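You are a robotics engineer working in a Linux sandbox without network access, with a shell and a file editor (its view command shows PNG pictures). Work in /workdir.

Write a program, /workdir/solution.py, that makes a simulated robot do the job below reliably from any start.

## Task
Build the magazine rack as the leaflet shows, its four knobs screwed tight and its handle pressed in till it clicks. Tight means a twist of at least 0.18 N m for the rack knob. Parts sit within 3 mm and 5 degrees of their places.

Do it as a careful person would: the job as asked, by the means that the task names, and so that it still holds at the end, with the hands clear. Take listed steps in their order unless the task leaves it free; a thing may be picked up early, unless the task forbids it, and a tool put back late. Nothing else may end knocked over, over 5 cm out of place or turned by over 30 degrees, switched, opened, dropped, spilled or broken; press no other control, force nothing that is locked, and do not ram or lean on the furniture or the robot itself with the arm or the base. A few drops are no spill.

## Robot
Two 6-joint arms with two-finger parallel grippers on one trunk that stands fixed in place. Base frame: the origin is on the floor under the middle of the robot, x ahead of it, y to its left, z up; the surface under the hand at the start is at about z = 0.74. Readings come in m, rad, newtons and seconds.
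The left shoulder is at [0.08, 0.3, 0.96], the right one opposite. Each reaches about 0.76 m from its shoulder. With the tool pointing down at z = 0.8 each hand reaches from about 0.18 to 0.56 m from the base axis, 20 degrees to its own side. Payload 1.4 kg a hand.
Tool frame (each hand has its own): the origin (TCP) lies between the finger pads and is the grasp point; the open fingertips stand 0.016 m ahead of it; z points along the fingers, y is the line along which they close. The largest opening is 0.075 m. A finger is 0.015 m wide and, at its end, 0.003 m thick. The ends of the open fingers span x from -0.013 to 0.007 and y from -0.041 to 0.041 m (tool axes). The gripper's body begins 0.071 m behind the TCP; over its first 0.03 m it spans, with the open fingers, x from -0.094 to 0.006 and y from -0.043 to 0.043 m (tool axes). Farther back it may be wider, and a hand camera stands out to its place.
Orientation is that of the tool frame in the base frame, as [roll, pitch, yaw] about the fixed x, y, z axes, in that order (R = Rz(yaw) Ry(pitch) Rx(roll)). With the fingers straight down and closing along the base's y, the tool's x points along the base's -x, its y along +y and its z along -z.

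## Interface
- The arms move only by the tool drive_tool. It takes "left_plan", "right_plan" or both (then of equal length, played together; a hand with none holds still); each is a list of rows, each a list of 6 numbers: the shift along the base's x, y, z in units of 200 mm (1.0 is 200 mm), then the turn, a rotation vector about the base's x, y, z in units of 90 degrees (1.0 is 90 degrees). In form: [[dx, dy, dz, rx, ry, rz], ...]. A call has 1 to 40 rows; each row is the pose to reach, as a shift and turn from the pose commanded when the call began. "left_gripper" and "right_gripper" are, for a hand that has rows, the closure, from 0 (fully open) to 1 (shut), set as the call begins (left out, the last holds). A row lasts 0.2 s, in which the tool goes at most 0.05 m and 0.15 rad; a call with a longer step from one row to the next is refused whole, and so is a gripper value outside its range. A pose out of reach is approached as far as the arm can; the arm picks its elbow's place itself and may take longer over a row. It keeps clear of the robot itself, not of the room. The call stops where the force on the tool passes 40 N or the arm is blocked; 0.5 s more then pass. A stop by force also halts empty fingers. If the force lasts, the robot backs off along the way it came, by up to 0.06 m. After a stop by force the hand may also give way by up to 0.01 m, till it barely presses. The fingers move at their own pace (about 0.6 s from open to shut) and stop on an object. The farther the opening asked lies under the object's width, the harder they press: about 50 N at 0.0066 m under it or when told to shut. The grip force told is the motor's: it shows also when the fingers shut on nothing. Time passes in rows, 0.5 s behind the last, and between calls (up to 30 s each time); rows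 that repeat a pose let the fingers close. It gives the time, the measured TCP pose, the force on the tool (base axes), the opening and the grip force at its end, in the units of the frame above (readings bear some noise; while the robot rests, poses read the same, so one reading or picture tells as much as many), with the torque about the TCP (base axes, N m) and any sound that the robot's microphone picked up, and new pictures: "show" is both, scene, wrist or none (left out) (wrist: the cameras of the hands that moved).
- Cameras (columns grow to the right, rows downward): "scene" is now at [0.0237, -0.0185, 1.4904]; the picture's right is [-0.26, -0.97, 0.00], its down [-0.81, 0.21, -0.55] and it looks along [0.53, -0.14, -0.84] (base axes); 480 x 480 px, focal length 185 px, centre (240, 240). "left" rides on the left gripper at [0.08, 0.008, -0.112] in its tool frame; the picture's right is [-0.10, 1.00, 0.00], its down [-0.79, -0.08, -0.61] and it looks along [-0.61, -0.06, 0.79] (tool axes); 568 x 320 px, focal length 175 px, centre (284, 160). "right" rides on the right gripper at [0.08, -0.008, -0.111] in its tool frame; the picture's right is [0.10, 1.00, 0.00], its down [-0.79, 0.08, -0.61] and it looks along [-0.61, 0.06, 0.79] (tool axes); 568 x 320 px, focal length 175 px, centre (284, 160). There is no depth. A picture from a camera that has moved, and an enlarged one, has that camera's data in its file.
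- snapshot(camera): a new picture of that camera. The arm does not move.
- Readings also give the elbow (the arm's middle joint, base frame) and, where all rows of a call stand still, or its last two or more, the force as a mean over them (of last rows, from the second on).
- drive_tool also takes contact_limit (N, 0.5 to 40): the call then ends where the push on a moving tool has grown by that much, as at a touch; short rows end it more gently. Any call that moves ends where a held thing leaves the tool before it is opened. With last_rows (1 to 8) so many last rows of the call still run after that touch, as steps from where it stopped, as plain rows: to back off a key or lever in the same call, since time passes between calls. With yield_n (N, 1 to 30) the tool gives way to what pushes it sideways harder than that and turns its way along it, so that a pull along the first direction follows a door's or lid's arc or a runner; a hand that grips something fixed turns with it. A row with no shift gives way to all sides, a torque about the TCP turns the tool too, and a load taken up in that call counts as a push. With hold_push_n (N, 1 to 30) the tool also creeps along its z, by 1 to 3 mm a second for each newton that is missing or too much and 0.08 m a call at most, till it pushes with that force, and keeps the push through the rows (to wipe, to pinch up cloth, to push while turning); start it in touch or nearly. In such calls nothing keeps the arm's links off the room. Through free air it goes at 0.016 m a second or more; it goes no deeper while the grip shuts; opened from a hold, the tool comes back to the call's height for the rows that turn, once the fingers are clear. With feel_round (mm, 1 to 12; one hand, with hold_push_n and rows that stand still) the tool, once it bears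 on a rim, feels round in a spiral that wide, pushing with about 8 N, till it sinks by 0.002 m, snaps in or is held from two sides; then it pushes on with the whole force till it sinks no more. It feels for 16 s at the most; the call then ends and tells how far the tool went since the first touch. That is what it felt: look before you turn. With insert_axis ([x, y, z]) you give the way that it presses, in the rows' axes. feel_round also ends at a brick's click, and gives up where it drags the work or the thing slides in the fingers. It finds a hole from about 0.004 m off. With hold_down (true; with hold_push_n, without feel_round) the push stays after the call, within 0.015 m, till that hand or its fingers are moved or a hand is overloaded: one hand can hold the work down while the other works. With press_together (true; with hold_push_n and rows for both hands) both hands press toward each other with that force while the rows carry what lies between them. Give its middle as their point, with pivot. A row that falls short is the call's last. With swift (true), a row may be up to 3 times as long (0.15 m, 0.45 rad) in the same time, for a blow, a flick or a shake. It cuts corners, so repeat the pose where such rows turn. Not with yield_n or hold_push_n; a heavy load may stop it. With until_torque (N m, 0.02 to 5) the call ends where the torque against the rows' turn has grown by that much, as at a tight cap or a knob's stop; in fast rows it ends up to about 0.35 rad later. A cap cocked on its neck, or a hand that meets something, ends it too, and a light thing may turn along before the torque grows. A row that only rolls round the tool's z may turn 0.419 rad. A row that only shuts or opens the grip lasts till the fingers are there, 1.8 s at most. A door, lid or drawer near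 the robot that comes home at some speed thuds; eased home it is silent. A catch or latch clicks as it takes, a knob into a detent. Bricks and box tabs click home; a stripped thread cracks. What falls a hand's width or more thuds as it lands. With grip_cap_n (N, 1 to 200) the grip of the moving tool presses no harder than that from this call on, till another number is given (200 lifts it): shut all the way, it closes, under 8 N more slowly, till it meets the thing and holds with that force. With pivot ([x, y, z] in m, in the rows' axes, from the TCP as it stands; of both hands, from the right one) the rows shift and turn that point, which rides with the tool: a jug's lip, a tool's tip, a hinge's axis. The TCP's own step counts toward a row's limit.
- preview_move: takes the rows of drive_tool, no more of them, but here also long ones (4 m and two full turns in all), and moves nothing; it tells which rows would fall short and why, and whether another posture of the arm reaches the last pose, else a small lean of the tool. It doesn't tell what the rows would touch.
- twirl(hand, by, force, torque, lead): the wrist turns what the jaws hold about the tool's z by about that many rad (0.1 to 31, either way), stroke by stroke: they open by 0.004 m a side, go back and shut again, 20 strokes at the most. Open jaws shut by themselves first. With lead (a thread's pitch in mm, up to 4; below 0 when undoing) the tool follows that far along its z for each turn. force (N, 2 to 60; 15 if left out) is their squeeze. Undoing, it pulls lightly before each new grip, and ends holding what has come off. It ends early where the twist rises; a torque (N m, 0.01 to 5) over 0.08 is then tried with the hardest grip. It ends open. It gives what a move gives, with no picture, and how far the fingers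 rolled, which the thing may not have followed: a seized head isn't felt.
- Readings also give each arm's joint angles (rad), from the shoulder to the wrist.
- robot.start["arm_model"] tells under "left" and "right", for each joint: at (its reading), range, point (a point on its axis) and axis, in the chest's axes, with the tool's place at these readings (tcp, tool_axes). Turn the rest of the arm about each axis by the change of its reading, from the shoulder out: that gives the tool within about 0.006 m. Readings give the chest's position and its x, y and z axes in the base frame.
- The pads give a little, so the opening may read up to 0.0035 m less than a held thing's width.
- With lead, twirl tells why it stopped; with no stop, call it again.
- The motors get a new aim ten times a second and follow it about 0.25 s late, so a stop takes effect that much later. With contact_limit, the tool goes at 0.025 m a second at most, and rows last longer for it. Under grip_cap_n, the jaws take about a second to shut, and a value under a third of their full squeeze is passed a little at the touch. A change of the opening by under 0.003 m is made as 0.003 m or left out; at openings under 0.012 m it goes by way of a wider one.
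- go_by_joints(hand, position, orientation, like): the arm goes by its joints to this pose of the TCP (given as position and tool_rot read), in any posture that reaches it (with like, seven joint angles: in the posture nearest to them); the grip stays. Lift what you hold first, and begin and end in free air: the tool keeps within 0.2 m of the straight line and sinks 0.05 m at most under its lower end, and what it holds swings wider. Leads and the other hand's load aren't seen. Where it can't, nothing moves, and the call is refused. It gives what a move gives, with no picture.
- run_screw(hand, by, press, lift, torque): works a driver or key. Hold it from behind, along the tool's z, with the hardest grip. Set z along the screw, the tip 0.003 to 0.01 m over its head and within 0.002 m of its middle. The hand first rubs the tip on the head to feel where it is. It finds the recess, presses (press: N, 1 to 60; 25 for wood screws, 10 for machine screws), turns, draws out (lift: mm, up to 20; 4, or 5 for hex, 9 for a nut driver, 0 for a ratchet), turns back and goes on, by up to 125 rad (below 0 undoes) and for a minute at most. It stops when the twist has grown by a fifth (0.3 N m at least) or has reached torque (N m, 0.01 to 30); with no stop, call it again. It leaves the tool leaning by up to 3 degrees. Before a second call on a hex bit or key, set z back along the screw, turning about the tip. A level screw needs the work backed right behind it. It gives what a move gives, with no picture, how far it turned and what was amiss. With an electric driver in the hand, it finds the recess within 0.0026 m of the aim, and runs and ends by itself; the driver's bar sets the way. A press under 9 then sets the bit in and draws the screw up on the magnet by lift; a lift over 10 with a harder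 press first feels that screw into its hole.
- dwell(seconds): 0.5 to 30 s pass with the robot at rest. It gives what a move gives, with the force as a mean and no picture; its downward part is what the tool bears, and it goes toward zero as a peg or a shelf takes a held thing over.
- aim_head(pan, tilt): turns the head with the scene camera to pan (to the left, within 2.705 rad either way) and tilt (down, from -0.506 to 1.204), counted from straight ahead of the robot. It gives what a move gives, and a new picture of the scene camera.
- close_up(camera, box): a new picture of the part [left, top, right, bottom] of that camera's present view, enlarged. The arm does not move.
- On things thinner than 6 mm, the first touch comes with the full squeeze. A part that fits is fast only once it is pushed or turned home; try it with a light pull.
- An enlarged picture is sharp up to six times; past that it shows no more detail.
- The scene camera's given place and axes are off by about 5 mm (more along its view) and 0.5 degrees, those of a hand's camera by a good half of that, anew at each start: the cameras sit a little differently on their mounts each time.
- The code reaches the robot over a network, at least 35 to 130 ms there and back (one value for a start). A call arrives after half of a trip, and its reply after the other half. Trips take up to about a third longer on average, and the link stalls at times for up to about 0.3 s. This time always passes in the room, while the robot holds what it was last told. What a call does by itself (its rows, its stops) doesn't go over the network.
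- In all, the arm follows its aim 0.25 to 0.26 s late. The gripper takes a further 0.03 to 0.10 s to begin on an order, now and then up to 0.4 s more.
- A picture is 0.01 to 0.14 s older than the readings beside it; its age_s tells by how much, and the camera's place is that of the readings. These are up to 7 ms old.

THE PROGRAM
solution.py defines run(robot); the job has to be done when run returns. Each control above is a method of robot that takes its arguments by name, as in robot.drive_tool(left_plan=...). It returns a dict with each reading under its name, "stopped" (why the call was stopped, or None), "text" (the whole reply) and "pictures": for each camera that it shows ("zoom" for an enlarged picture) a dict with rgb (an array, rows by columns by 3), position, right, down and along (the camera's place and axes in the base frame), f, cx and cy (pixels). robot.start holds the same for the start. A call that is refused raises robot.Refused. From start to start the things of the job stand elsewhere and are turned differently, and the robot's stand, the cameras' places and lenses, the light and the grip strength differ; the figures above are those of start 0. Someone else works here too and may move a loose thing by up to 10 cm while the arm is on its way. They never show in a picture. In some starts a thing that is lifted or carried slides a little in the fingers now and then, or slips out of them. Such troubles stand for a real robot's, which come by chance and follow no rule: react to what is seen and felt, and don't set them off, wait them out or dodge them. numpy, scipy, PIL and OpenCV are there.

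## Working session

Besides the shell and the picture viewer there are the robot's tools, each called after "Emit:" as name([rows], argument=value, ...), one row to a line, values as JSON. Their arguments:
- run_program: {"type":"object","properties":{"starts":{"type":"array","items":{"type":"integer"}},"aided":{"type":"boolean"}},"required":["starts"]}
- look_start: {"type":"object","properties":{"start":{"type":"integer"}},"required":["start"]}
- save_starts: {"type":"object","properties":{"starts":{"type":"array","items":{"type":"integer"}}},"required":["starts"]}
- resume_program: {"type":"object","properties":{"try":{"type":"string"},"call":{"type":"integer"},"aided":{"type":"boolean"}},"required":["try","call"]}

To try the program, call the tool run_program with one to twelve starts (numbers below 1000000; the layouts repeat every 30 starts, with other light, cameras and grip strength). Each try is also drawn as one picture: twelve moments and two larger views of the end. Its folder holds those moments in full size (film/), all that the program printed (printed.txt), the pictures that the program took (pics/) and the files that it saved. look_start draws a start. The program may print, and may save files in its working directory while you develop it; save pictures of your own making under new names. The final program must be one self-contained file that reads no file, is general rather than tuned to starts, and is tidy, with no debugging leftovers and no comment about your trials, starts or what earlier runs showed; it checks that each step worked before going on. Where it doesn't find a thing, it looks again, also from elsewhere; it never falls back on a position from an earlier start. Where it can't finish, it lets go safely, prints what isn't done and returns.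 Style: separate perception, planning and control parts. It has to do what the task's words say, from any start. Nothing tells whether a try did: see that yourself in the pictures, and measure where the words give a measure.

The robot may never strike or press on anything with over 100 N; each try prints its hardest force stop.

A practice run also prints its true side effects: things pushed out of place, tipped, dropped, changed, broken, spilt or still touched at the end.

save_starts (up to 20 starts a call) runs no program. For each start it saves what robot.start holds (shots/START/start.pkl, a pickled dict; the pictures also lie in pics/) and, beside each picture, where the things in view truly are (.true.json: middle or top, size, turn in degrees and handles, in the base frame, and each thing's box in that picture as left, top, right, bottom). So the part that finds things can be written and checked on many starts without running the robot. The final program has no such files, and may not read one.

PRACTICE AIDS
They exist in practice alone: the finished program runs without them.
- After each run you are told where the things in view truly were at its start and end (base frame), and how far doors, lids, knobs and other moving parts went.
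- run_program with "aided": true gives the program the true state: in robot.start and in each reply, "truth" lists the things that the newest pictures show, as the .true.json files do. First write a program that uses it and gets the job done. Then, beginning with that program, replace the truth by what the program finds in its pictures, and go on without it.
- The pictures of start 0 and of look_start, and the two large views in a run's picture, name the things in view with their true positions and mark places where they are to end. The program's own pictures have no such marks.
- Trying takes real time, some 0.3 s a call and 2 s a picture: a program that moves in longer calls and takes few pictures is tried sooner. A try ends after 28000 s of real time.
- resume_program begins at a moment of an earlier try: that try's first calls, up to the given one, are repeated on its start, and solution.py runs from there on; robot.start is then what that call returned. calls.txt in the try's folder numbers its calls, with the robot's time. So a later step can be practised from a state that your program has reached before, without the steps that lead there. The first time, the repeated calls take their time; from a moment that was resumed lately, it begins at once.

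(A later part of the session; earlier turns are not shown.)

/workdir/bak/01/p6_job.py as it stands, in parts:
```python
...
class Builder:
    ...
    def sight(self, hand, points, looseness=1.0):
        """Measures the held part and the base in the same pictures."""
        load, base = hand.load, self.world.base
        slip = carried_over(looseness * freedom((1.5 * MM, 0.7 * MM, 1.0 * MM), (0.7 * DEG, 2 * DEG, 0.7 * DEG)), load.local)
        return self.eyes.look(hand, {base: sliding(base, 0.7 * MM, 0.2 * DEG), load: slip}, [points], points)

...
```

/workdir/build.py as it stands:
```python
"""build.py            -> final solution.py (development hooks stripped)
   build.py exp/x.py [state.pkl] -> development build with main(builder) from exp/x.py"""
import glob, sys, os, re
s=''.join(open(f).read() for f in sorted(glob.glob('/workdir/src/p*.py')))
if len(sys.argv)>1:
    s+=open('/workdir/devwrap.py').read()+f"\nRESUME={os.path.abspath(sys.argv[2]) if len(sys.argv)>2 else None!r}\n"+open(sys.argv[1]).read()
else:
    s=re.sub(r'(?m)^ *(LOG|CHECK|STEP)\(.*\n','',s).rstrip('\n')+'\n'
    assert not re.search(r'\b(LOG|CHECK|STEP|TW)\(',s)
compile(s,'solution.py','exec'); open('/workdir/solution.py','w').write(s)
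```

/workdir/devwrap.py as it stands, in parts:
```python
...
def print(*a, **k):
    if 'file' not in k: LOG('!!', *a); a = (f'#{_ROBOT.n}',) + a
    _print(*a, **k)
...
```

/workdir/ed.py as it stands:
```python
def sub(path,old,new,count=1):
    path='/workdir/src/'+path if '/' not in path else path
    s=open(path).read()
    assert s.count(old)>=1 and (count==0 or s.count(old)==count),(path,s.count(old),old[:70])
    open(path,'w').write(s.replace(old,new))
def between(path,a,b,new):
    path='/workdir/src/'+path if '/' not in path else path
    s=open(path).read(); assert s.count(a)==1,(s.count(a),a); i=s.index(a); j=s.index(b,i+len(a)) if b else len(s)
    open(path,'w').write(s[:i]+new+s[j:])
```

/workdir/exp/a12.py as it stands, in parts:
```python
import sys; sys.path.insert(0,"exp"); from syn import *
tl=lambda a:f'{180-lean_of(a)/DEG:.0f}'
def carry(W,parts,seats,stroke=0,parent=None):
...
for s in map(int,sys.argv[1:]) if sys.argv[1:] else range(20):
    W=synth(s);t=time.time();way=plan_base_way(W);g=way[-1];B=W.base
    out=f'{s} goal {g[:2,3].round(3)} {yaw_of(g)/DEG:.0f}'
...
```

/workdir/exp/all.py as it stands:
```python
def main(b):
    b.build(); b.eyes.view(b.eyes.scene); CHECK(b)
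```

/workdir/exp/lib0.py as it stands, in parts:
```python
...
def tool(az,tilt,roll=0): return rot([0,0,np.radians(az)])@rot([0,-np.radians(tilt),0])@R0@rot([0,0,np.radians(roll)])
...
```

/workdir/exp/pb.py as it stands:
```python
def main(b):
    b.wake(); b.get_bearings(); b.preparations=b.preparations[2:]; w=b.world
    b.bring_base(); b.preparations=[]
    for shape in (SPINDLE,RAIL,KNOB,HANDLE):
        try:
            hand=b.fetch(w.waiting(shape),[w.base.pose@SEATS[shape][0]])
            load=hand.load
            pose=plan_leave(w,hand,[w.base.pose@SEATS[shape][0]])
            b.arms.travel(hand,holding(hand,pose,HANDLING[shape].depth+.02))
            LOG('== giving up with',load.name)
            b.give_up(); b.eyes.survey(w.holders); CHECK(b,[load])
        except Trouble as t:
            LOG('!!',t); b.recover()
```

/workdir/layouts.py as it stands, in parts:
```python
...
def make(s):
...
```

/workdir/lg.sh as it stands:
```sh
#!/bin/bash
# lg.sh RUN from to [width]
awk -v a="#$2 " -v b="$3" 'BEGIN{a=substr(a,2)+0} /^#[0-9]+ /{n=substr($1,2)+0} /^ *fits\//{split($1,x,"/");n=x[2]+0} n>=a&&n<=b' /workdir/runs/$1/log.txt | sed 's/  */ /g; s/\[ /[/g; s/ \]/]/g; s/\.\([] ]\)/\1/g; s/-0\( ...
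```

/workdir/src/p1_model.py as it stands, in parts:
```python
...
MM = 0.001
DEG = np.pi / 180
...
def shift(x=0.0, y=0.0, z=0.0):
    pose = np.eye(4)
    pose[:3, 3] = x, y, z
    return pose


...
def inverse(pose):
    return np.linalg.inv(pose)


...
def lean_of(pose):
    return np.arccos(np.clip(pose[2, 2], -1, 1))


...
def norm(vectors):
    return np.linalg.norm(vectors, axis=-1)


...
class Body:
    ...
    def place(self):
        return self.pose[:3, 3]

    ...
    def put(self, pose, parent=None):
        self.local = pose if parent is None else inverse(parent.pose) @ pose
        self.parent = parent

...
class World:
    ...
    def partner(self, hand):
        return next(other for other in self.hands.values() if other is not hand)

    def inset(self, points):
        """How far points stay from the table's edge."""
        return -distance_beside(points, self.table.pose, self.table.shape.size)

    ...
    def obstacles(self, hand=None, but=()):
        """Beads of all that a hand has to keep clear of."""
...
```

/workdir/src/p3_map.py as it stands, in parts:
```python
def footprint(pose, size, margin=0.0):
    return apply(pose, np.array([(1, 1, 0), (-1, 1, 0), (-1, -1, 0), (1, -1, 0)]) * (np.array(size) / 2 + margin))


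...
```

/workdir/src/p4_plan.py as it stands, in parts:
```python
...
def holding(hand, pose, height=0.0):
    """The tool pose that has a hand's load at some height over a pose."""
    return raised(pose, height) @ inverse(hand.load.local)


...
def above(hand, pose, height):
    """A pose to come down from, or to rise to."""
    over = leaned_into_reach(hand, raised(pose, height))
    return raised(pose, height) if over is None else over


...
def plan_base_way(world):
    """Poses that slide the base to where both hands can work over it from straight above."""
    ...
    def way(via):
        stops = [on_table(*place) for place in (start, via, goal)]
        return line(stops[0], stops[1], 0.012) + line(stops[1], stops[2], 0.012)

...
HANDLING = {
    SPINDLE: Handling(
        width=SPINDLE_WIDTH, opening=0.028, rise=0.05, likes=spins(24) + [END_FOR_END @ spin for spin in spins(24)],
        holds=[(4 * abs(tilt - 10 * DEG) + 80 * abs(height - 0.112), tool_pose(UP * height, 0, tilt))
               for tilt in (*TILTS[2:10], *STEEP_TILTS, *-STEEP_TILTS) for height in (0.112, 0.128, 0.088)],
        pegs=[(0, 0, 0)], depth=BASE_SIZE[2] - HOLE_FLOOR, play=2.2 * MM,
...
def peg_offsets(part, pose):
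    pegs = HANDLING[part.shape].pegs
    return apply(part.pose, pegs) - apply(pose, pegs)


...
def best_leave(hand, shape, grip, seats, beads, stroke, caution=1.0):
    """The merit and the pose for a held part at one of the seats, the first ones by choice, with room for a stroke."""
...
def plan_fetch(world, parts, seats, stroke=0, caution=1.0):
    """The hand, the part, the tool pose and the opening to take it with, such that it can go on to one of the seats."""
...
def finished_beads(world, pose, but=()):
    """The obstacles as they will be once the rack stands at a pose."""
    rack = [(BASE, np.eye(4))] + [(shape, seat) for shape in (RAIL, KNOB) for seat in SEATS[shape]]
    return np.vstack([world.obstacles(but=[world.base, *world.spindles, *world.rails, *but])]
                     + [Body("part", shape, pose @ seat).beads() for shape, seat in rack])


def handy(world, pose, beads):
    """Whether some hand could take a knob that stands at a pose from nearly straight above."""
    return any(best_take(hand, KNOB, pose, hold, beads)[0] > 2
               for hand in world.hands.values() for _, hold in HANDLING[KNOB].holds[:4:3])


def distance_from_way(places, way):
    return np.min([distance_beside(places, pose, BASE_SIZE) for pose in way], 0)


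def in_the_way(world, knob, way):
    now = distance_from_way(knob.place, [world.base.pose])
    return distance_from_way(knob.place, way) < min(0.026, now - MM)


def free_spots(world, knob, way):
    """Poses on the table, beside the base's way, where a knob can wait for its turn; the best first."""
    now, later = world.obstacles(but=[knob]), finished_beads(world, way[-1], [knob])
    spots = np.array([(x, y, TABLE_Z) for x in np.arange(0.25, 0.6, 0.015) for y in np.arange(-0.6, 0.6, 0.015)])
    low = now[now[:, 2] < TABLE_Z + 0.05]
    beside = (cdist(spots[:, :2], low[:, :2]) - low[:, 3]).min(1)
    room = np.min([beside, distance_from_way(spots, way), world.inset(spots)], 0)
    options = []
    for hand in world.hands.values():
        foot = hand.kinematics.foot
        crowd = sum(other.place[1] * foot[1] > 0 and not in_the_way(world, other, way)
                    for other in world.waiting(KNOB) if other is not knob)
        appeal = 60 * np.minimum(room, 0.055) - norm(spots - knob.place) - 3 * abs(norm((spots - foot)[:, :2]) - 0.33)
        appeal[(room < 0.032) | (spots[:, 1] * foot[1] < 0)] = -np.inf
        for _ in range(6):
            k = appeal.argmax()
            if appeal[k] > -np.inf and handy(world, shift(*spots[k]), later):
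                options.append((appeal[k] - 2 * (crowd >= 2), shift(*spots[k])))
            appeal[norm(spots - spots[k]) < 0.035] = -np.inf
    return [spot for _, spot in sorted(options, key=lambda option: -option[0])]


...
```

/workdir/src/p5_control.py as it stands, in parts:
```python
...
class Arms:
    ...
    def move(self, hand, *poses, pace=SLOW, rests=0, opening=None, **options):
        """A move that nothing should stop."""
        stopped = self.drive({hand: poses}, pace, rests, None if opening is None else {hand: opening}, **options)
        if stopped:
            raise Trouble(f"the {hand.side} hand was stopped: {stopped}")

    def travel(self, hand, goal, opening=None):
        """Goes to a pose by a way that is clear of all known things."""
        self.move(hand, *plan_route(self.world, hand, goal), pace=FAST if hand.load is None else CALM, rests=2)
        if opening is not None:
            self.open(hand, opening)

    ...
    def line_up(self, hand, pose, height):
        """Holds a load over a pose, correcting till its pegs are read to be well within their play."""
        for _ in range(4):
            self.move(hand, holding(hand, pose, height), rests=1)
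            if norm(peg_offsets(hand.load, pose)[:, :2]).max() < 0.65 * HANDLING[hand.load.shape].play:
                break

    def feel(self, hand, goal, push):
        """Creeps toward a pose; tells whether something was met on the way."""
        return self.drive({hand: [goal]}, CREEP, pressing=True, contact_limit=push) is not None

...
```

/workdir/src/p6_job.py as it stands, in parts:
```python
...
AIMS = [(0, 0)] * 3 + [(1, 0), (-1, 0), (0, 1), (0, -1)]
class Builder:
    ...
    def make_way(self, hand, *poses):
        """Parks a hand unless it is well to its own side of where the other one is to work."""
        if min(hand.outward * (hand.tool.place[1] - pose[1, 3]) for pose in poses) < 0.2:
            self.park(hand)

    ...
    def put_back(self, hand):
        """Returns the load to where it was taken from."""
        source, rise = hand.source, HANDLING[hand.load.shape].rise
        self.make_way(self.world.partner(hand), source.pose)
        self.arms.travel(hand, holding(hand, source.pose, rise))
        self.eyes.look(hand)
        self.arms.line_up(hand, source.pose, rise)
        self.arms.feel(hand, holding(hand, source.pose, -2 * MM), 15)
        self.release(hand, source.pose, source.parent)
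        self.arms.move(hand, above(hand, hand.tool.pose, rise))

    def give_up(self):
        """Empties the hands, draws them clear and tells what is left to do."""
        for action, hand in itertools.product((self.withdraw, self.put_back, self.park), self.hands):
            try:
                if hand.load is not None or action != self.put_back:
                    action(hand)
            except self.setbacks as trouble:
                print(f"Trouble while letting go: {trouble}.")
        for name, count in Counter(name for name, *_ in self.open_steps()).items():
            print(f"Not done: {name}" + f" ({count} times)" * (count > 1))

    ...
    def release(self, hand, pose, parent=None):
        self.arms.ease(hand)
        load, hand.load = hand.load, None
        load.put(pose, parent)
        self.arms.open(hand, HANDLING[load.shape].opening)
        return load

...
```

```bash
cd /workdir && cat > exp/a13.py <<'EOF'
import sys; sys.path.insert(0,"exp"); from layouts import *
tl=lambda a:f'{180-lean_of(a)/DEG:.0f}'
def carry(W,parts,seats,stroke=0,parent=None):
    h,p,a,op=plan_fetch(W,parts,seats,stroke)
    w,pose=best_leave(h,p.shape,inverse(p.pose)@a,seats,W.obstacles(but=[p]),stroke,.2)
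    p.put(pose,parent); return f' {h.side[0]}{(p.place[:2]*1000).round().astype(int)}i{W.inset(p.place)*1000:.0f}'
for s in map(int,sys.argv[1:]) if sys.argv[1:] else range(20):
    W=make(s);way=plan_base_way(W);B=W.base
    c=footprint(W.table.pose,W.table.shape.size)
    out=f'{s} table x{c[:,0].min():.2f} y{c[:,1].min():.2f}..{c[:,1].max():.2f}'
    def moves(ks,way):
        o=''
        for k in ks:
            try: o+=carry(W,[k],free_spots(W,k,way))
            except NoPlan: o+=' X'
        return o
    out+=moves([k for k in W.knobs if in_the_way(W,k,way)],way)
    B.put(way[-1]); out+=' |'
    out+=moves([k for k in W.knobs if not handy(W,k.pose,finished_beads(W,B.pose,[k]))],[B.pose])
    print(out,flush=True)
EOF
(./py exp/a13.py 0 1 2 3 4 5 6 7 8 9 > /tmp/i1.txt &  ./py exp/a13.py 10 11 12 13 14 15 16 17 18 19 > /tmp/i2.txt; wait); cat /tmp/i1.txt /tmp/i2.txt
```

```text
0 table x0.24 y-0.61..0.51 l[385 270]i148 r[ 325 -495]i81 | r[ 460 -225]i218
1 table x0.29 y-0.61..0.60 l[370 480]i68 l[355 210]i56 r[ 355 -435]i62 | r[ 355 -510]i63
2 table x0.24 y-0.60..0.59 r[ 340 -345]i104 r[ 325 -495]i89 l[370 405]i132 l[340 480]i102 |
3 table x0.28 y-0.58..0.61 l[370 210]i82 r[ 340 -480]i55 r[ 415 -480]i98 |
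4 table x0.33 y-0.55..0.66 r[ 400 -465]i66 r[ 385 -285]i50 | l[400 495]i61
5 table x0.24 y-0.60..0.61 l[385 210]i141 r[ 370 -405]i125 l[310 210]i66 r[ 340 -480]i94 |
6 table x0.25 y-0.56..0.66 r[ 355 -300]i109 r[ 340 -480]i80 |
7 table x0.23 y-0.71..0.50 l[385 360]i138 r[ 355 -285]i122 r[ 340 -465]i108 | l[295 210]i61
8 table x0.33 y-0.70..0.50 r[ 400 -450]i66 l[400 240]i66 r[ 400 -585]i66 |
9 table x0.28 y-0.56..0.65 l[385 270]i103 r[ 355 -435]i68 r[ 430 -450]i107 |
10 table x0.24 y-0.53..0.67 l[370 420]i134 r[ 370 -375]i134 | r[ 355 -450]i82
11 table x0.28 y-0.64..0.55 r[ 340 -495]i60 r[370 210]i90 l[370 285]i90 r[ 340 -300]i60 |
12 table x0.28 y-0.64..0.54 l[340 210]i59 l[385 315]i104 r[ 370 -405]i92 r[ 340 -480]i62 |
13 table x0.29 y-0.61..0.60 l[370 210]i78 r[ 355 -465]i66 r[ 355 -540]i63 |
14 table x0.28 y-0.63..0.55 r[ 370 -405]i89 l[355 210]i72 |
15 table x0.29 y-0.59..0.60 r[ 355 -450]i67 r[ 355 -525]i65 |
16 table x0.29 y-0.60..0.59 r[ 355 -435]i69 | r[ 355 -510]i69
17 table x0.29 y-0.60..0.57 r[ 355 -465]i67 r[ 355 -540]i62 |
18 table x0.23 y-0.64..0.55 l[355 450]i102 l[295 210]i61 r[ 295 -240]i61 r[ 310 -510]i76 |
19 table x0.29 y-0.62..0.59 l[355 450]i65 r[ 355 -450]i65 r[ 355 -255]i65 |
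```

```bash
cd /workdir && cp -r src bak/07 && cat > /tmp/e.py <<'EOF'
import sys; sys.path.insert(0,'/workdir')
from ed import *
sub('p4_plan.py',"""    room = np.min([beside, distance_from_way(spots, way), world.inset(spots)], 0)
    options = []
""","""    room = np.min([beside, distance_from_way(spots, way), world.inset(spots)], 0)
    safety, options = 60 * np.minimum(room, 0.055) + 10 * np.minimum(world.inset(spots), 0.12), []
""")
sub('p4_plan.py',"appeal = 60 * np.minimum(room, 0.055) - norm","appeal = safety - norm")
between('p6_job.py','''        source, rise = hand.source, HANDLING[hand.load.shape].rise
''','''    def give_up''','''        arms, source, rise = self.arms, hand.source, HANDLING[hand.load.shape].rise
        self.make_way(self.world.partner(hand), source.pose)
        arms.travel(hand, holding(hand, source.pose, rise))
        for aside in AIMS:
            aim = source.pose @ shift(*np.multiply(aside, 2 * MM))
            arms.line_up(hand, aim, rise)
            with suppress(Trouble):
                self.eyes.sight(hand, aim, looseness=1.5)
            arms.line_up(hand, aim, rise)
            arms.feel(hand, holding(hand, aim, -2 * MM), 15)
            if peg_offsets(hand.load, aim)[:, 2].max() < 0.015:
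                break
        self.release(hand, source.pose, source.parent)
        arms.move(hand, above(hand, hand.tool.pose, rise))

''')
EOF
./py /tmp/e.py
(./py exp/a13.py 0 1 2 3 4 5 6 7 8 9 > /tmp/i1.txt &  ./py exp/a13.py 10 11 12 13 14 15 16 17 18 19 > /tmp/i2.txt; wait); cat /tmp/i1.txt /tmp/i2.txt
(./py exp/a12.py 0 1 2 3 4 5 6 7 8 9 > /tmp/i1.txt &  ./py exp/a12.py 10 11 12 13 14 15 16 17 18 19 > /tmp/i2.txt; wait); cat /tmp/i1.txt /tmp/i2.txt | sed 's/|sp.*|kn/|kn/; s/|h.*//'
```

```text
0 table x0.24 y-0.61..0.51 l[385 270]i148 r[ 340 -510]i96 | r[ 460 -225]i218
1 table x0.29 y-0.61..0.60 l[445 480]i123 r[ 415 -450]i123 l[520 210]i221 | r[520 -90]i224
2 table x0.24 y-0.60..0.59 r[ 340 -345]i104 l[370 405]i132 l[355 480]i112 r[ 340 -495]i103 |
3 table x0.28 y-0.58..0.61 l[415 240]i126 r[ 385 -480]i98 r[ 460 -480]i98 |
4 table x0.33 y-0.55..0.66 r[ 550 -420]i125 r[ 445 -450]i94 | l[460 525]i121
5 table x0.24 y-0.60..0.61 l[385 210]i141 r[ 370 -405]i125 l[370 375]i127 r[ 370 -480]i121 |
6 table x0.25 y-0.56..0.66 r[ 340 -300]i94 r[ 475 -435]i125 |
7 table x0.23 y-0.71..0.50 l[385 360]i138 r[ 355 -285]i122 r[ 340 -465]i108 | l[325 315]i90
8 table x0.33 y-0.70..0.50 r[ 400 -450]i66 l[460 360]i126 l[415 270]i81 |
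9 table x0.28 y-0.56..0.65 l[400 270]i118 r[ 415 -435]i122 r[ 490 -435]i121 |
10 table x0.24 y-0.53..0.67 l[370 420]i134 r[ 370 -375]i134 | r[ 430 -420]i112
11 table x0.28 y-0.64..0.55 r[ 400 -300]i120 r[385 210]i105 l[400 420]i120 r[ 385 -540]i104 |
12 table x0.28 y-0.64..0.54 l[400 345]i119 l[400 420]i118 r[ 400 -405]i122 r[ 400 -480]i122 |
13 table x0.29 y-0.61..0.60 l[415 450]i121 r[ 415 -480]i124 r[ 355 -525]i66 |
14 table x0.28 y-0.63..0.55 r[ 400 -405]i119 l[400 420]i116 |
15 table x0.29 y-0.59..0.60 r[ 415 -450]i127 r[ 490 -465]i125 |
16 table x0.29 y-0.60..0.59 r[ 415 -450]i129 | l[520 -60]i234
17 table x0.29 y-0.60..0.57 r[ 415 -465]i127 r[ 490 -480]i122 |
18 table x0.23 y-0.64..0.55 l[355 450]i102 l[505 300]i252 r[ 355 -525]i113 r[ 295 -240]i61 |
19 table x0.29 y-0.62..0.59 l[400 465]i110 r[ 415 -480]i125 r[ 505 -330]i215 |
0 goal [0.372 0.   ] -90 r0 r0 |drag18 |kn r5/r0x11 r0/r0x11 l5/l0x11 l5/l0x11 
1 goal [0.372 0.   ] -90 l5 l0 r0 r0 |drag10 |kn r5/r0x11 r0/r0x11 l5/l0x11 l0/l0x11 
2 goal [0.372 0.   ] 90 l0 l0 r0 r0 |drag14 |kn r5/r0x11 r0/r0x11 l5/l0x11 l5/l0x11 
3 goal [0.372 0.   ] -90 r0 l0 r0 |drag10 |kn r5/r0x11 r0/r0x11 l5/l0x11 l0/l0x11 
4 goal [0.366 0.   ] -90 r0 l0 |drag11 |kn r5/r0x11 l30/r0x11 l5/l0x11 l0/l0x11 
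5 goal [0.378 0.008] 90 r0 l0 r0 |drag26 |kn r5/r0x11 r0/r0x11 l5/l0x11 l0/l0x11 
6 goal [0.414 0.   ] -90 r0 r0 l0 |drag7 |kn r10/r5x11 r0/r0x11 l10/l5x11 l0/l0x11 
7 goal [0.33 0.  ] -90 l0 r0 r0 |drag14 |kn r0/r0x11 r0/r0x11 l0/l0x11 l0/l0x11 
8 goal [0.366 0.   ] -90 l0 r0 l0 |drag10 |kn r5/r0x11 r5/r0x11 l5/l0x11 l0/l0x11 
9 goal [ 0.414 -0.032] -90 l0 r0 r5 |drag11 |kn r10/r5x11 r5/r0x11 l15/l10x11 l0/l0x11 
10 goal [0.372 0.   ] -90 r0 |drag10 |kn r5/r0x11 l30/r0x11 l5/l0x11 l15/l0x11 
11 goal [0.33 0.  ] -90 l0 r0 r0 |drag22 |kn r0/r0x11 r0/r0x11 l0/l0x11 l0/l0x11 
12 goal [0.366 0.   ] 90 r0 r0 l0 |drag16 l30 |kn r5/r0x11 r0/r0x11 l5/l0x11 l0/l0x11 
13 goal [0.372 0.   ] -90 r0 l5 |drag11 |kn r5/r0x11 l30/r0x11 l5/l0x11 l0/l0x11 
14 goal [0.372 0.   ] 90 r0 l0 |drag20 r30 |kn r5/r0x11 r0/r0x11 l5/l0x11 l0/l0x11 
15 goal [0.33 0.  ] -90 r0 |drag20 l35 |kn r0/r0x11 r0/r0x11 l0/l0x11 l0/l0x11 
16 goal [ 0.33  -0.032] -90 l10 r0 l5 |drag12 |kn r0/r0x11 l40/r0x11 l0/l0x11 l0/l0x11 
17 goal [ 0.366 -0.016] 90 l0 r0 r0 |drag14 |kn r5/r0x11 r0/r0x11 l5/l0x11 l0/l0x11 
18 goal [0.372 0.   ] -90 l0 r0 r0 |drag12 l30 |kn r5/r0x11 r0/r0x11 l5/l0x11 l0/l0x11 
19 goal [ 0.366 -0.024] -90 l0 l0 r0 r0 |drag21 |kn r5/r0x11 r0/r0x11 l5/l0x11 l0/l0x11 
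```

```bash
cd /workdir && cat > /tmp/e.py <<'EOF'
import sys; sys.path.insert(0,'/workdir')
from ed import *
sub('p4_plan.py',"10 * np.minimum(world.inset(spots), 0.12), []","8 * np.minimum(world.inset(spots), 0.11), []")
sub('p4_plan.py',"- 3 * abs(norm((spots - foot)[:, :2]) - 0.33)","- 70 * (norm((spots - foot)[:, :2]) - 0.33) ** 2")
EOF
./py /tmp/e.py
sed -i 's/W=synth(s);/W=synth(s) if s>=20 else make(s);/' exp/a12.py
(./py exp/a13.py 0 1 2 3 4 5 6 7 8 9 > /tmp/i1.txt &  ./py exp/a13.py 10 11 12 13 14 15 16 17 18 19 > /tmp/i2.txt; wait); cat /tmp/i1.txt /tmp/i2.txt
(./py exp/a12.py 0 1 2 3 4 5 6 7 8 9 > /tmp/i1.txt &  ./py exp/a12.py 10 11 12 13 14 15 16 17 18 19 > /tmp/i2.txt; wait); cat /tmp/i1.txt /tmp/i2.txt | sed 's/|sp.*|kn/|kn/; s/|h.*//'
```

```text
0 table x0.24 y-0.61..0.51 l[355 225]i117 r[ 340 -510]i96 | r[ 460 -225]i218
1 table x0.29 y-0.61..0.60 l[400 495]i98 r[ 400 -450]i108 l[475 435]i167 | r[ 400 -525]i80
2 table x0.24 y-0.60..0.59 r[ 340 -345]i104 l[370 405]i132 l[355 480]i112 r[ 340 -495]i103 |
3 table x0.28 y-0.58..0.61 l[400 225]i112 r[ 385 -480]i98 r[ 340 -525]i52 |
4 table x0.33 y-0.55..0.66 r[ 415 -465]i79 r[ 385 -285]i50 | l[415 495]i76
5 table x0.24 y-0.60..0.61 l[385 210]i141 r[ 370 -405]i125 l[370 375]i127 r[ 355 -480]i109 |
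6 table x0.25 y-0.56..0.66 r[ 355 -300]i109 r[ 340 -480]i80 |
7 table x0.23 y-0.71..0.50 l[385 360]i138 r[ 355 -285]i122 r[ 340 -450]i108 | l[325 405]i90
8 table x0.33 y-0.70..0.50 r[ 400 -450]i66 l[430 300]i96 l[430 375]i96 |
9 table x0.28 y-0.56..0.65 l[400 270]i118 r[ 400 -435]i113 r[ 355 -495]i62 |
10 table x0.24 y-0.53..0.67 l[370 420]i134 r[ 370 -375]i134 | r[ 340 -315]i104
11 table x0.28 y-0.64..0.55 l[370 255]i90 l[385 405]i105 r[ 400 -300]i120 r[ 370 -525]i90 |
12 table x0.28 y-0.64..0.54 l[400 345]i119 l[400 420]i118 r[ 385 -405]i107 r[ 385 -480]i107 |
13 table x0.29 y-0.61..0.60 l[370 210]i78 r[ 400 -480]i111 r[ 355 -540]i63 |
14 table x0.28 y-0.63..0.55 r[ 400 -405]i119 l[385 405]i101 |
15 table x0.29 y-0.59..0.60 r[ 400 -450]i112 r[ 355 -510]i67 |
16 table x0.29 y-0.60..0.59 r[ 400 -450]i114 | r[ 355 -510]i69
17 table x0.29 y-0.60..0.57 r[ 400 -465]i112 r[ 355 -525]i67 |
18 table x0.23 y-0.64..0.55 l[355 450]i102 r[ 340 -525]i106 l[295 495]i57 r[ 295 -240]i61 |
19 table x0.29 y-0.62..0.59 l[400 465]i110 r[ 385 -465]i95 r[ 355 -255]i65 |
Still running in the background as job /tmp/bash_jobs.1000/97bce55751e8 (pid 8380).
```

```bash
cd /workdir && cat /tmp/i1.txt /tmp/i2.txt | sed 's/|sp.*|kn/|kn/; s/|h.*//'; sed -i 's/^    b.bring_base(); b.preparations=\[\]/    try: b.bring_base()\n    except Trouble:\n        b.recover()\n        for x in w.wanted(): b.search(x)\n        b.bring_base()\n    b.preparations=[]/; s/(SPINDLE,RAIL,KNOB,HANDLE)/(HANDLE,SPINDLE,RAIL,KNOB)/; s/b.give_up(); b.eyes/b.withdraw(hand); b.put_back(hand); b.park(hand); b.eyes/' exp/pb.py && ./py build.py exp/pb.py
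```

```text
0 goal [ 0.33  -0.048] -90 l0 r0 |drag12 r30 |kn r0/r0x11 r0/r0x11 l5/l0x11 l0/l0x11 
1 goal [0.384 0.   ] -90 l0 r0 l0 |drag11 r45 |kn r5/r0x11 r0/r0x11 l5/l0x11 l0/l0x11 
2 goal [0.33  0.016] -90 r0 l0 l0 r0 |drag20 |kn r0/r0x11 r0/r0x11 l0/l0x11 l0/l0x11 
3 goal [0.372 0.   ] 90 l0 r0 r0 |drag12 |kn r5/r0x11 r0/r0x11 l5/l0x11 l0/l0x11 
4 goal [0.426 0.056] 86 r0 r0 |drag22 l20 |kn r20/r10x9 r0/r0x11 l10/l5x11 l0/l0x11 
5 goal [0.33 0.  ] 90 l0 r0 l0 r0 |drag18 |kn r0/r0x11 r0/r0x11 l0/l0x11 l0/l0x11 
6 goal [0.33 0.04] -90 r0 r15 |drag14 |kn r0/r0x11 r0/r0x11 l0/l0x11 l0/l0x11 
7 goal [ 0.33  -0.008] -90 l0 r0 r0 |drag17 l0 |kn r0/r0x11 r0/r0x11 l0/l0x11 l0/l0x11 
8 goal [ 0.414 -0.04 ] -90 r0 l0 l25 |drag16 |kn r5/r5x11 r0/r0x11 l15/l10x9 l0/l0x11 
9 goal [0.366 0.032] -90 l0 r15 r0 |drag16 |kn r5/r0x11 r0/r0x11 l5/l0x11 l0/l0x11 
10 goal [0.33  0.016] -90 l0 r0 |drag12 r40 |kn r0/r0x11 r0/r0x11 l0/l0x11 l0/l0x11 
11 goal [ 0.366 -0.008] -90 l20 l35 r0 r0 |drag19 |kn r5/r0x11 r0/r0x11 l5/l0x11 l0/l0x11 
12 goal [ 0.366 -0.032] -90 l0 l0 r0 r0 |drag18 |kn r0/r0x11 r0/r0x11 l5/l0x11 l0/l0x11 
13 goal [0.378 0.   ] -90 l0 r0 r0 |drag15 |kn r5/r0x11 r0/r0x11 l5/l0x11 l5/l0x11 
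14 goal [0.366 0.   ] -90 r0 l0 |drag15 |kn r5/r0x11 r0/r0x11 l5/l0x11 l20/l0x11 
15 goal [0.372 0.   ] 90 r0 r25 |drag24 |kn r5/r0x11 r0/r0x11 l5/l0x11 l0/l0x11 
16 goal [ 0.372 -0.032] 90 r0 |drag26 r35 |kn r5/r0x11 r0/r0x11 l10/l5x11 l0/l0x11 
17 goal [0.372 0.   ] -90 r0 r0 |drag14 |kn r5/r0x11 r0/r0x11 l5/l0x11 l0/l0x11 
18 goal [ 0.33  -0.008] -90 l0 r0 l0 r0 |drag14 |kn r0/r0x11 r0/r0x11 l0/l0x11 l0/l0x11 
19 goal [0.372 0.   ] -90 l0 r0 r0 |drag10 |kn r5/r0x11 r0/r0x11 l5/l0x11 l0/l0x11 
```

Emit:
run_program(starts=[47,105,77], aided=true)

```text
start 47: the program ran to its end; ended at 363 s after 225 calls; force stops 0; side effects: none; picture: runs/028_start47/film.png
truly, at the start (base frame, m): magazine rack base middle [0.535, -0.026, 0.823], turned -85.0 degrees; spindle middle [0.491, 0.424, 0.817], turned -113.0 degrees; spindle middle [0.472, 0.38, 0.817], turned -113.0 degrees; spindle middle [0.454, 0.336, 0.817], turned -113.0 degrees; spindle middle [0.435, 0.291, 0.817], turned -113.0 degrees; spindle middle [0.546, 0.4, 0.817], turned -113.0 degrees; spindle middle [0.528, 0.356, 0.817], turned -113.0 degrees; spindle middle [0.509, 0.312, 0.817], turned -113.0 degrees; spindle middle [0.49, 0.268, 0.817], turned -113.0 degrees; rack rail middle [0.504, -0.231, 0.75], turned 3.0 degrees; rack rail middle [0.495, -0.277, 0.75], turned 0.0 degrees; rack knob middle [0.539, 0.204, 0.751], turned 171.0 degrees; rack knob middle [0.343, 0.107, 0.751], turned -15.0 degrees; rack knob middle [0.413, 0.184, 0.751], turned 21.0 degrees; rack knob middle [0.38, -0.099, 0.751], turned -46.0 degrees; rack handle middle [0.443, -0.381, 0.861], turned -8.0 degrees
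truly, at the end (base frame, m): magazine rack base middle [0.375, 0.001, 0.823], turned -88.0 degrees; spindle middle [0.491, 0.424, 0.817], turned -113.0 degrees; spindle middle [0.472, 0.38, 0.817], turned -113.0 degrees; spindle middle [0.454, 0.336, 0.817], turned -113.0 degrees; spindle middle [0.435, 0.291, 0.817], turned -113.0 degrees; spindle middle [0.546, 0.4, 0.817], turned -113.0 degrees; spindle middle [0.528, 0.356, 0.817], turned -113.0 degrees; spindle middle [0.509, 0.312, 0.817], turned -113.0 degrees; spindle middle [0.49, 0.268, 0.817], turned -113.0 degrees; rack rail middle [0.505, -0.232, 0.75], turned 2.0 degrees; rack rail middle [0.495, -0.277, 0.75], turned 0.0 degrees; rack knob middle [0.539, 0.204, 0.751], turned 171.0 degrees; rack knob middle [0.357, -0.525, 0.751], turned 165.0 degrees; rack knob middle [0.413, 0.184, 0.751], turned 21.0 degrees; rack knob middle [0.401, -0.465, 0.751], turned -105.0 degrees; rack handle middle [0.443, -0.379, 0.862], turned -8.0 degrees

start 105: the program ran to its end; ended at 171 s after 89 calls; force stops 0; side effects: none; picture: runs/028_start105/film.png
truly, at the start (base frame, m): magazine rack base middle [0.529, 0.069, 0.823], turned 172.0 degrees; spindle middle [0.408, 0.41, 0.817], turned -87.0 degrees; spindle middle [0.411, 0.362, 0.817], turned -87.0 degrees; spindle middle [0.414, 0.315, 0.817], turned -87.0 degrees; spindle middle [0.416, 0.267, 0.817], turned -87.0 degrees; spindle middle [0.468, 0.414, 0.817], turned -87.0 degrees; spindle middle [0.471, 0.366, 0.817], turned -87.0 degrees; spindle middle [0.473, 0.318, 0.817], turned -87.0 degrees; spindle middle [0.476, 0.27, 0.817], turned -87.0 degrees; rack rail middle [0.46, -0.221, 0.75], turned 0.0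 degrees; rack rail middle [0.482, -0.271, 0.75], turned -3.0 degrees; rack knob middle [0.325, 0.31, 0.751], turned 95.0 degrees; rack knob middle [0.327, 0.211, 0.751], turned 5.0 degrees; rack knob middle [0.523, -0.07, 0.751], turned 174.0 degrees; rack knob middle [0.598, -0.098, 0.751], turned -20.0 degrees; rack handle middle [0.457, -0.37, 0.862], turned -11.0 degrees
truly, at the end (base frame, m): magazine rack base middle [0.529, 0.069, 0.823], turned 172.0 degrees; spindle middle [0.408, 0.41, 0.817], turned -87.0 degrees; spindle middle [0.411, 0.362, 0.817], turned -87.0 degrees; spindle middle [0.414, 0.315, 0.817], turned -87.0 degrees; spindle middle [0.416, 0.267, 0.817], turned -87.0 degrees; spindle middle [0.468, 0.414, 0.817], turned -87.0 degrees; spindle middle [0.471, 0.366, 0.817], turned -87.0 degrees; spindle middle [0.473, 0.318, 0.817], turned -87.0 degrees; spindle middle [0.476, 0.27, 0.817], turned -87.0 degrees; rack rail middle [0.46, -0.221, 0.75], turned 0.0 degrees; rack rail middle [0.482, -0.271, 0.75], turned -3.0 degrees; rack knob middle [0.325, 0.31, 0.751], turned 95.0 degrees; rack knob middle [0.327, 0.211, 0.751], turned 5.0 degrees; rack knob middle [0.472, -0.064, 0.751], turned 170.0 degrees; rack knob middle [0.4, -0.445, 0.751], turned -55.0 degrees; rack handle middle [0.457, -0.37, 0.862], turned -11.0 degrees
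#89  body)
    ~~~~~~~~~~~~~~~^^^^^^^^^^^^
  File "solution.py", line 1185, in watch
    raise Trouble(f"the {body.name} is no longer where it was")
<run_path>.Trouble: the knob is no longer where it was

start 77: the program ran to its end; ended at 446 s after 263 calls; force stops 0; side effects: none; picture: runs/028_start77/film.png
truly, at the start (base frame, m): magazine rack base middle [0.535, -0.026, 0.823], turned -85.0 degrees; spindle middle [0.491, 0.424, 0.817], turned -113.0 degrees; spindle middle [0.472, 0.38, 0.817], turned -113.0 degrees; spindle middle [0.454, 0.336, 0.817], turned -113.0 degrees; spindle middle [0.435, 0.291, 0.817], turned -113.0 degrees; spindle middle [0.546, 0.4, 0.817], turned -113.0 degrees; spindle middle [0.528, 0.356, 0.817], turned -113.0 degrees; spindle middle [0.509, 0.312, 0.817], turned -113.0 degrees; spindle middle [0.49, 0.268, 0.817], turned -113.0 degrees; rack rail middle [0.504, -0.231, 0.75], turned 3.0 degrees; rack rail middle [0.495, -0.277, 0.75], turned 0.0 degrees; rack knob middle [0.539, 0.204, 0.751], turned 171.0 degrees; rack knob middle [0.343, 0.107, 0.751], turned -15.0 degrees; rack knob middle [0.413, 0.184, 0.751], turned 21.0 degrees; rack knob middle [0.38, -0.099, 0.751], turned -46.0 degrees; rack handle middle [0.443, -0.381, 0.861], turned -8.0 degrees
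truly, at the end (base frame, m): magazine rack base middle [0.386, 0.007, 0.823], turned -86.0 degrees; spindle middle [0.491, 0.424, 0.817], turned -113.0 degrees; spindle middle [0.472, 0.38, 0.817], turned -113.0 degrees; spindle middle [0.454, 0.336, 0.817], turned -113.0 degrees; spindle middle [0.435, 0.291, 0.817], turned -113.0 degrees; spindle middle [0.546, 0.4, 0.817], turned -113.0 degrees; spindle middle [0.528, 0.356, 0.817], turned -113.0 degrees; spindle middle [0.509, 0.312, 0.817], turned -113.0 degrees; spindle middle [0.49, 0.268, 0.817], turned -113.0 degrees; rack rail middle [0.506, -0.232, 0.75], turned 2.0 degrees; rack rail middle [0.495, -0.277, 0.75], turned 0.0 degrees; rack knob middle [0.539, 0.204, 0.751], turned 171.0 degrees; rack knob middle [0.35, -0.526, 0.751], turned 150.0 degrees; rack knob middle [0.407, 0.422, 0.751], turned 112.0 degrees; rack knob middle [0.395, -0.464, 0.751], turned -62.0 degrees; rack handle middle [0.443, -0.381, 0.861], turned -8.0 degrees
```

```bash
cd /workdir && ./lg.sh 028_start105 48 89 190 | grep -v attempt | head -60
```

```text
#50 90s L 24r [457.1 -423.4 -11.9 74.9 -40.4 -144.1] p[657.5 82 1032.3] F[-9 2.9 -1.5] T[-0.01, -0.02, 0.01] w75.0 g0 
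#51 91s L 4r [-6.6 -70.1 -1.8 2.2 -7.1 -10.2] p[651.3 9.8 1031.2] F[2.5 -1.2 2.1] T[0.01, 0.08, 0.02] w75.0 g0 
 fits/52 0.2s [(239, 292)] left hand[2.7 -5 10 3 -1.2 -1.1](0, 0)
#53 98s R 24r [478.2 259.7 -32.4 -60.8 -21.4 142.8] p[680.5 -246.7 1011.6] F[-8.6 0.4 -0.9] T[0.03, -0.01, -0.04] w0.0 g44 
 fits/54 0.2s [(190, 205)] right hand[-1.5 4.1 0.3 -1.7 0 0.6](0, 0)
 fits/59 0.2s [(18, 24), (21, 28), (20, 24)] site[-0.9 3.3 -0.6 0 0 0](59, 76)
 fits/59b 0.2s [(17, 24), (23, 28), (20, 24)] site[-0.9 3.3 -20.5 0 0 0](60, 76)
 fits/59bb 0.2s [(17, 24), (22, 28), (20, 24)] site[-0.8 3.3 -40.5 0 0 0.2](59, 76)
 fits/59bbb 0.1s [(22, 23), (27, 28), (19, 24)] site[-0.8 -0.6 -0.2 0 0 -3.7](68, 75) left hand[-0.3 -1.6 0.2 0 0 0](0, 0) right hand[-0.8 0.3 -0.3 0 0 0](0, 0)
 fits/59bbbb 0.1s [(23, 34), (20, 48), (18, 44)] site[-0.8 -0.9 -2.7 0 0 7.7](61, 126) left hand[-0.4 -1.3 -0.3 0 0 0](0, 0) right hand[-1.3 0.5 -0.5 0 0 0](0, 0)
 fits/59bbbbb 0.1s [(13, 21), (18, 50), (19, 25)] site[0.4 0 -0.5 0 0 -4.1](50, 96) left hand[-0.1 -0.5 0.1 0 0 0](0, 0) right hand[-0.7 -0.7 0.1 0 0 0](0, 0)
 fits/59bbbbbb 0.1s [(16, 32), (16, 46), (21, 24)] site[-1.4 -0.1 -0.5 0 0 -10.9](53, 102) left hand[1.2 -1.5 0.4 0 0 0](0, 0) right hand[-2.1 -1.2 -0.6 0 0 0](0, 0)
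 fits/59bbbbbbb 0.1s [(23, 34), (12, 36), (8, 24)] site[-0.4 0.1 -1.9 0 0 2.6](43, 94) left hand[-0.5 0.4 0.5 0 0 0](0, 0) right hand[-0.7 0.5 -0.6 0 0 0](0, 0)
 fits/59bbbbbbbb 0.1s [(21, 33), (16, 28), (11, 24)] site[-0.9 0.4 -1.7 0 0 -2.8](48, 85) left hand[-0.8 0 -0.2 0 0 0](0, 0) right hand[-0.2 0.3 -0.3 0 0 0](0, 0)
 fits/59bbbbbbbbb 0.1s [(16, 32), (13, 29), (10, 40)] site[-0.3 -0.6 -0.5 0 0 -0.8](39, 101) left hand[-0.8 0.8 0.3 0 0 0](0, 0) right hand[0.6 0.1 0.2 0 0 0](0, 0)
 fits/59bbbbbbbbbb 0.1s [(16, 25), (23, 29), (11, 43)] site[-0.7 -0.7 -1.4 0 0 8.9](50, 97) left hand[-0.5 -0.6 -0.4 0 0 0](0, 0) right hand[-0.1 0.2 0 0 0 0](0, 0)
 fits/59bbbbbbbbbbb 0.1s [(10, 18), (24, 29), (17, 45)] site[0.2 0.1 0.1 0 0 -7.1](51, 92) left hand[-1.2 0.8 0.7 0 0 0](0, 0) right hand[0 -0.3 0.4 0 0 0](0, 0)
 fits/59bbbbbbbbbbbb 0.1s [(14, 24), (11, 29), (19, 43)] site[-1.9 0.1 -0.6 0 0 -17.7](44, 96) left hand[0.2 -0.6 -0.2 0 0 0](0, 0) right hand[-0.9 -0.7 0 0 0 0](0, 0)
 fits/59bbbbbbbbbbbbb 0.1s [(22, 24), (13, 28), (15, 39)] site[-1.2 -0.7 -2.5 0 0 -1.8](50, 91) left hand[-0.4 -0.4 -0.5 0 0 0](0, 0) right hand[0 1.2 -0.6 0 0 0](0, 0)
 fits/59bbbbbbbbbbbbbb 0.1s [(21, 23), (10, 34), (12, 39)] site[-1 -1.2 -2.2 0 0 -4.4](43, 96) left hand[-0.5 -0.3 -0.2 0 0 0](0, 0) right hand[0.6 1.6 -0.8 0 0 0](0, 0)
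 fits/59bbbbbbbbbbbbbbb 0.1s [(12, 24), (12, 48), (12, 24)] site[-0.9 -1.5 -1.3 0 0 -5.4](36, 96) left hand[0.1 -1.2 -1 0 0 0](0, 0) right hand[0.3 0.7 0 0 0 0](0, 0)
 fits/59bbbbbbbbbbbbbbbb 0.1s [(15, 23), (27, 49), (12, 25)] site[-0.5 -1.6 -1.8 0 0 9.7](54, 97) left hand[-0.3 -2.1 -0.7 0 0 0](0, 0) right hand[-0.8 -0.9 0 0 0 0](0, 0)
 truth knob at [599 -107 751] err [1.7 -1.4 0.3] yaw -93.6/-29.0 tilt 0.0/0
#60 107s L 24r [-405.5 511.1 16.2 -74.4 48.8 138.9] p[246.8 520.6 1044.8] F[1 2.9 1.7] T[0.01, -0.07, -0.03] w75.0 g0 
#61 108s L 4r [-43.8 -7.7 -2.6 -3.4 0.8 14] p[202.9 513.9 1042.5] F[1.5 1.8 1.4] T[0.05, -0.04, -0.01] w75.0 g0 
#62 114s R 24r [-475.8 -262.6 31.9 60.7 21.2 -142.3] p[205.5 -510.2 1041.3] F[-0.3 -1.7 2.9] T[-0.05, -0.05, 0.04] w0.0 g44 
#63 119s {right_gripper: 0.44} R 1r [0 0 0 0 0 0] p[205 -509.3 1041.3] F[0.4 -1.6 0.7] T[-0.02, -0.02, 0.01] w41.5 g0 
#64 126s R 24r [396.6 403.6 -202.9 -3 -8.1 81] p[599.3 -104.4 839.6] F[-10.5 -4 -0.9] T[0.07, -0.01, 0.01] w41.5 g0 
#65 127s R 3r [-5.5 -1.8 -34.2 -0.9 2.8 0] p[594.9 -105.4 807.2] F[-7.3 -2.6 -0.3] T[0.03, 0.0, 0.01] w41.5 g0 
 fits/67 0.3s [(305, 326), (265, 303)] right hand[0.7 -1.1 -0.2 0.1 0.1 0](0, 0) knob[0.2 -0.3 0 0 0 0](47, 47)~0.92
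#68 129s R 2r [0.1 -0.7 -1.2 0.1 0.2 0] p[595 -107.5 804] F[-7.3 -2.1 0.5] T[0.02, -0.04, -0.01] w41.5 g0 
#69 130s R 4r [0.2 0.2 -34.8 0.1 -0.1 0.1] p[595.4 -108.3 770.6] F[-4.5 -0.6 1.3] T[0.0, 0.02, -0.02] w41.5 g0 
 fits/71 0.3s [(291, 315), (216, 280)] right hand[-0.3 2.2 0 0 0 -0.3](0, 0) knob[0.2 -0.3 0 0 0 0](36, 38)~0.83
#72 132s R 2r [0.2 -2 -5.7 0.2 -0.1 -0.2] p[594.5 -110 761.1] F[-6.2 -1.4 0.2] T[-0.05, -0.04, -0.02] w41.5 g0 
#73 133s R 2r [0.4 0.2 1.3 0.1 0 0.1] p[594.7 -109.9 761.5] F[-2.7 -0.7 -0.9] T[0.0, 0.0, -0.03] w41.5 g0 
#74 134s {right_gripper: 1.0} R 3r [0 0 0 0 0 0] p[596 -108.7 763.6] F[-4.6 -0.5 0.3] T[0.02, -0.02, 0.02] w25.9 g58 
#75 136s R 4r [0.4 0.6 40.3 0.2 -0.1 0.1] p[595.3 -109.4 800] F[0.8 -0.9 -3.4] T[0.02, -0.08, -0.04] w25.9 g58 
#76 146s R 24r [-197 -344.2 275.9 -0.9 -0.8 -26.6] p[401.1 -454.7 1079.1] F[5.9 -2.9 2.3] T[0.02, 0.0, -0.02] w25.9 g58 
#77 150s R 15r [-1.6 0.8 -294.9 0 0 0] p[397.4 -450.5 784.5] F[0.3 -0.8 0] T[0.03, 0.06, 0.05] w25.9 g58 
 fits/78 0.1s [(161, 206)] right hand[-0.7 0.9 0.4 -0.6 0 0.4](15, 21)
#79 153s {contact_limit: 15} R 7r [-1.3 -0.6 -27.9 -0.9 0 0.1] p[395.9 -451.9 762.7] F[-3.4 2 2.2] T[-0.03, -0.05, 0.03] w25.9 g58 STOP row 7 (righ 
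 fits/80 0.1s [(139, 184)] right hand[-0.4 1.2 -0.3 -0.2 0 0](15, 21)
 touch [0.2 1.6 0.5 0.7 0 0]
#81 154s R 1r [0.4 0 0.3 0 -0.1 0.1] p[396.2 -451.5 762.4] F[-0.7 -0.6 7.1] T[-0.11, 0.13, -0.05] w25.9 g58 
#82 155s {right_gripper: 0.44} R 1r [0 0 0 0 0 0] p[397.2 -452.2 763.4] F[-1 0.6 2] T[0.05, 0.02, -0.01] w41.9 g0 
#83 156s R 4r [-0.1 0.1 40.2 0 0 0] p[398.4 -452.5 801.7] F[1.8 -0.3 -2.4] T[0.02, -0.08, 0.02] w41.9 g0 
 fits/85 0.3s [(225, 248), (190, 229)] right hand[0.3 1.6 0.7 -0.3 0.1 0.2](0, 0) knob[2.5 1.6 0 0 0 0](41, 45)~0.85
#86 168s R 24r [133.4 344 232.2 -44.5 -7.7 114.7] p[531.7 -106.6 1035.4] F[2.1 0.7 1.7] T[0.07, 0.03, -0.04] w41.9 g0 
#87 171s R 10r [-3.9 36.8 -233.8 -9.8 17.4 9.3] p[528.2 -71.7 802.2] F[-9.5 -5 1.1] T[-0.01, -0.02, -0.04] w41.9 g0 
 fits/89 0.3s [(157, 193), (283, 323)] right hand[2.6 -3.3 -0.9 -0.1 0.5 -0.1](0, 0) knob[0 0 0 0 0 0](0, 38)~0.05
Traceback (most recent call last):
 File "solution.py", line 2425, in main
 try: b.bring_base()
 ~~~~~~~~~~~~^^
 File "solution.py", line 2161, in bring_base
 self.move_knobs([knob for knob in world.waiting(KNOB) if in_the_way(world, knob, way)], way)
 ~~~~~~~~~~~~~~~^^^^^^^^^^^^^^^^^^^^^^^^^^^^^^^^^^^^^^^^^^^^^^^^^^^^^^^^^^^^^^^^^^^^^^^^^^^^^
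 File "solution.py", line 2172, in move_knobs
 self.move_knob([knob], free_spots(self.world, knob, way))
 ~~~~~~~~~~~~~~^^^^^^^^^^^^^^^^^^^^^^^^^^^^^^^^^^^^^^^^^^^
```

```bash
cd /workdir && ./py build.py exp/all.py
```

```text
(no output)
```

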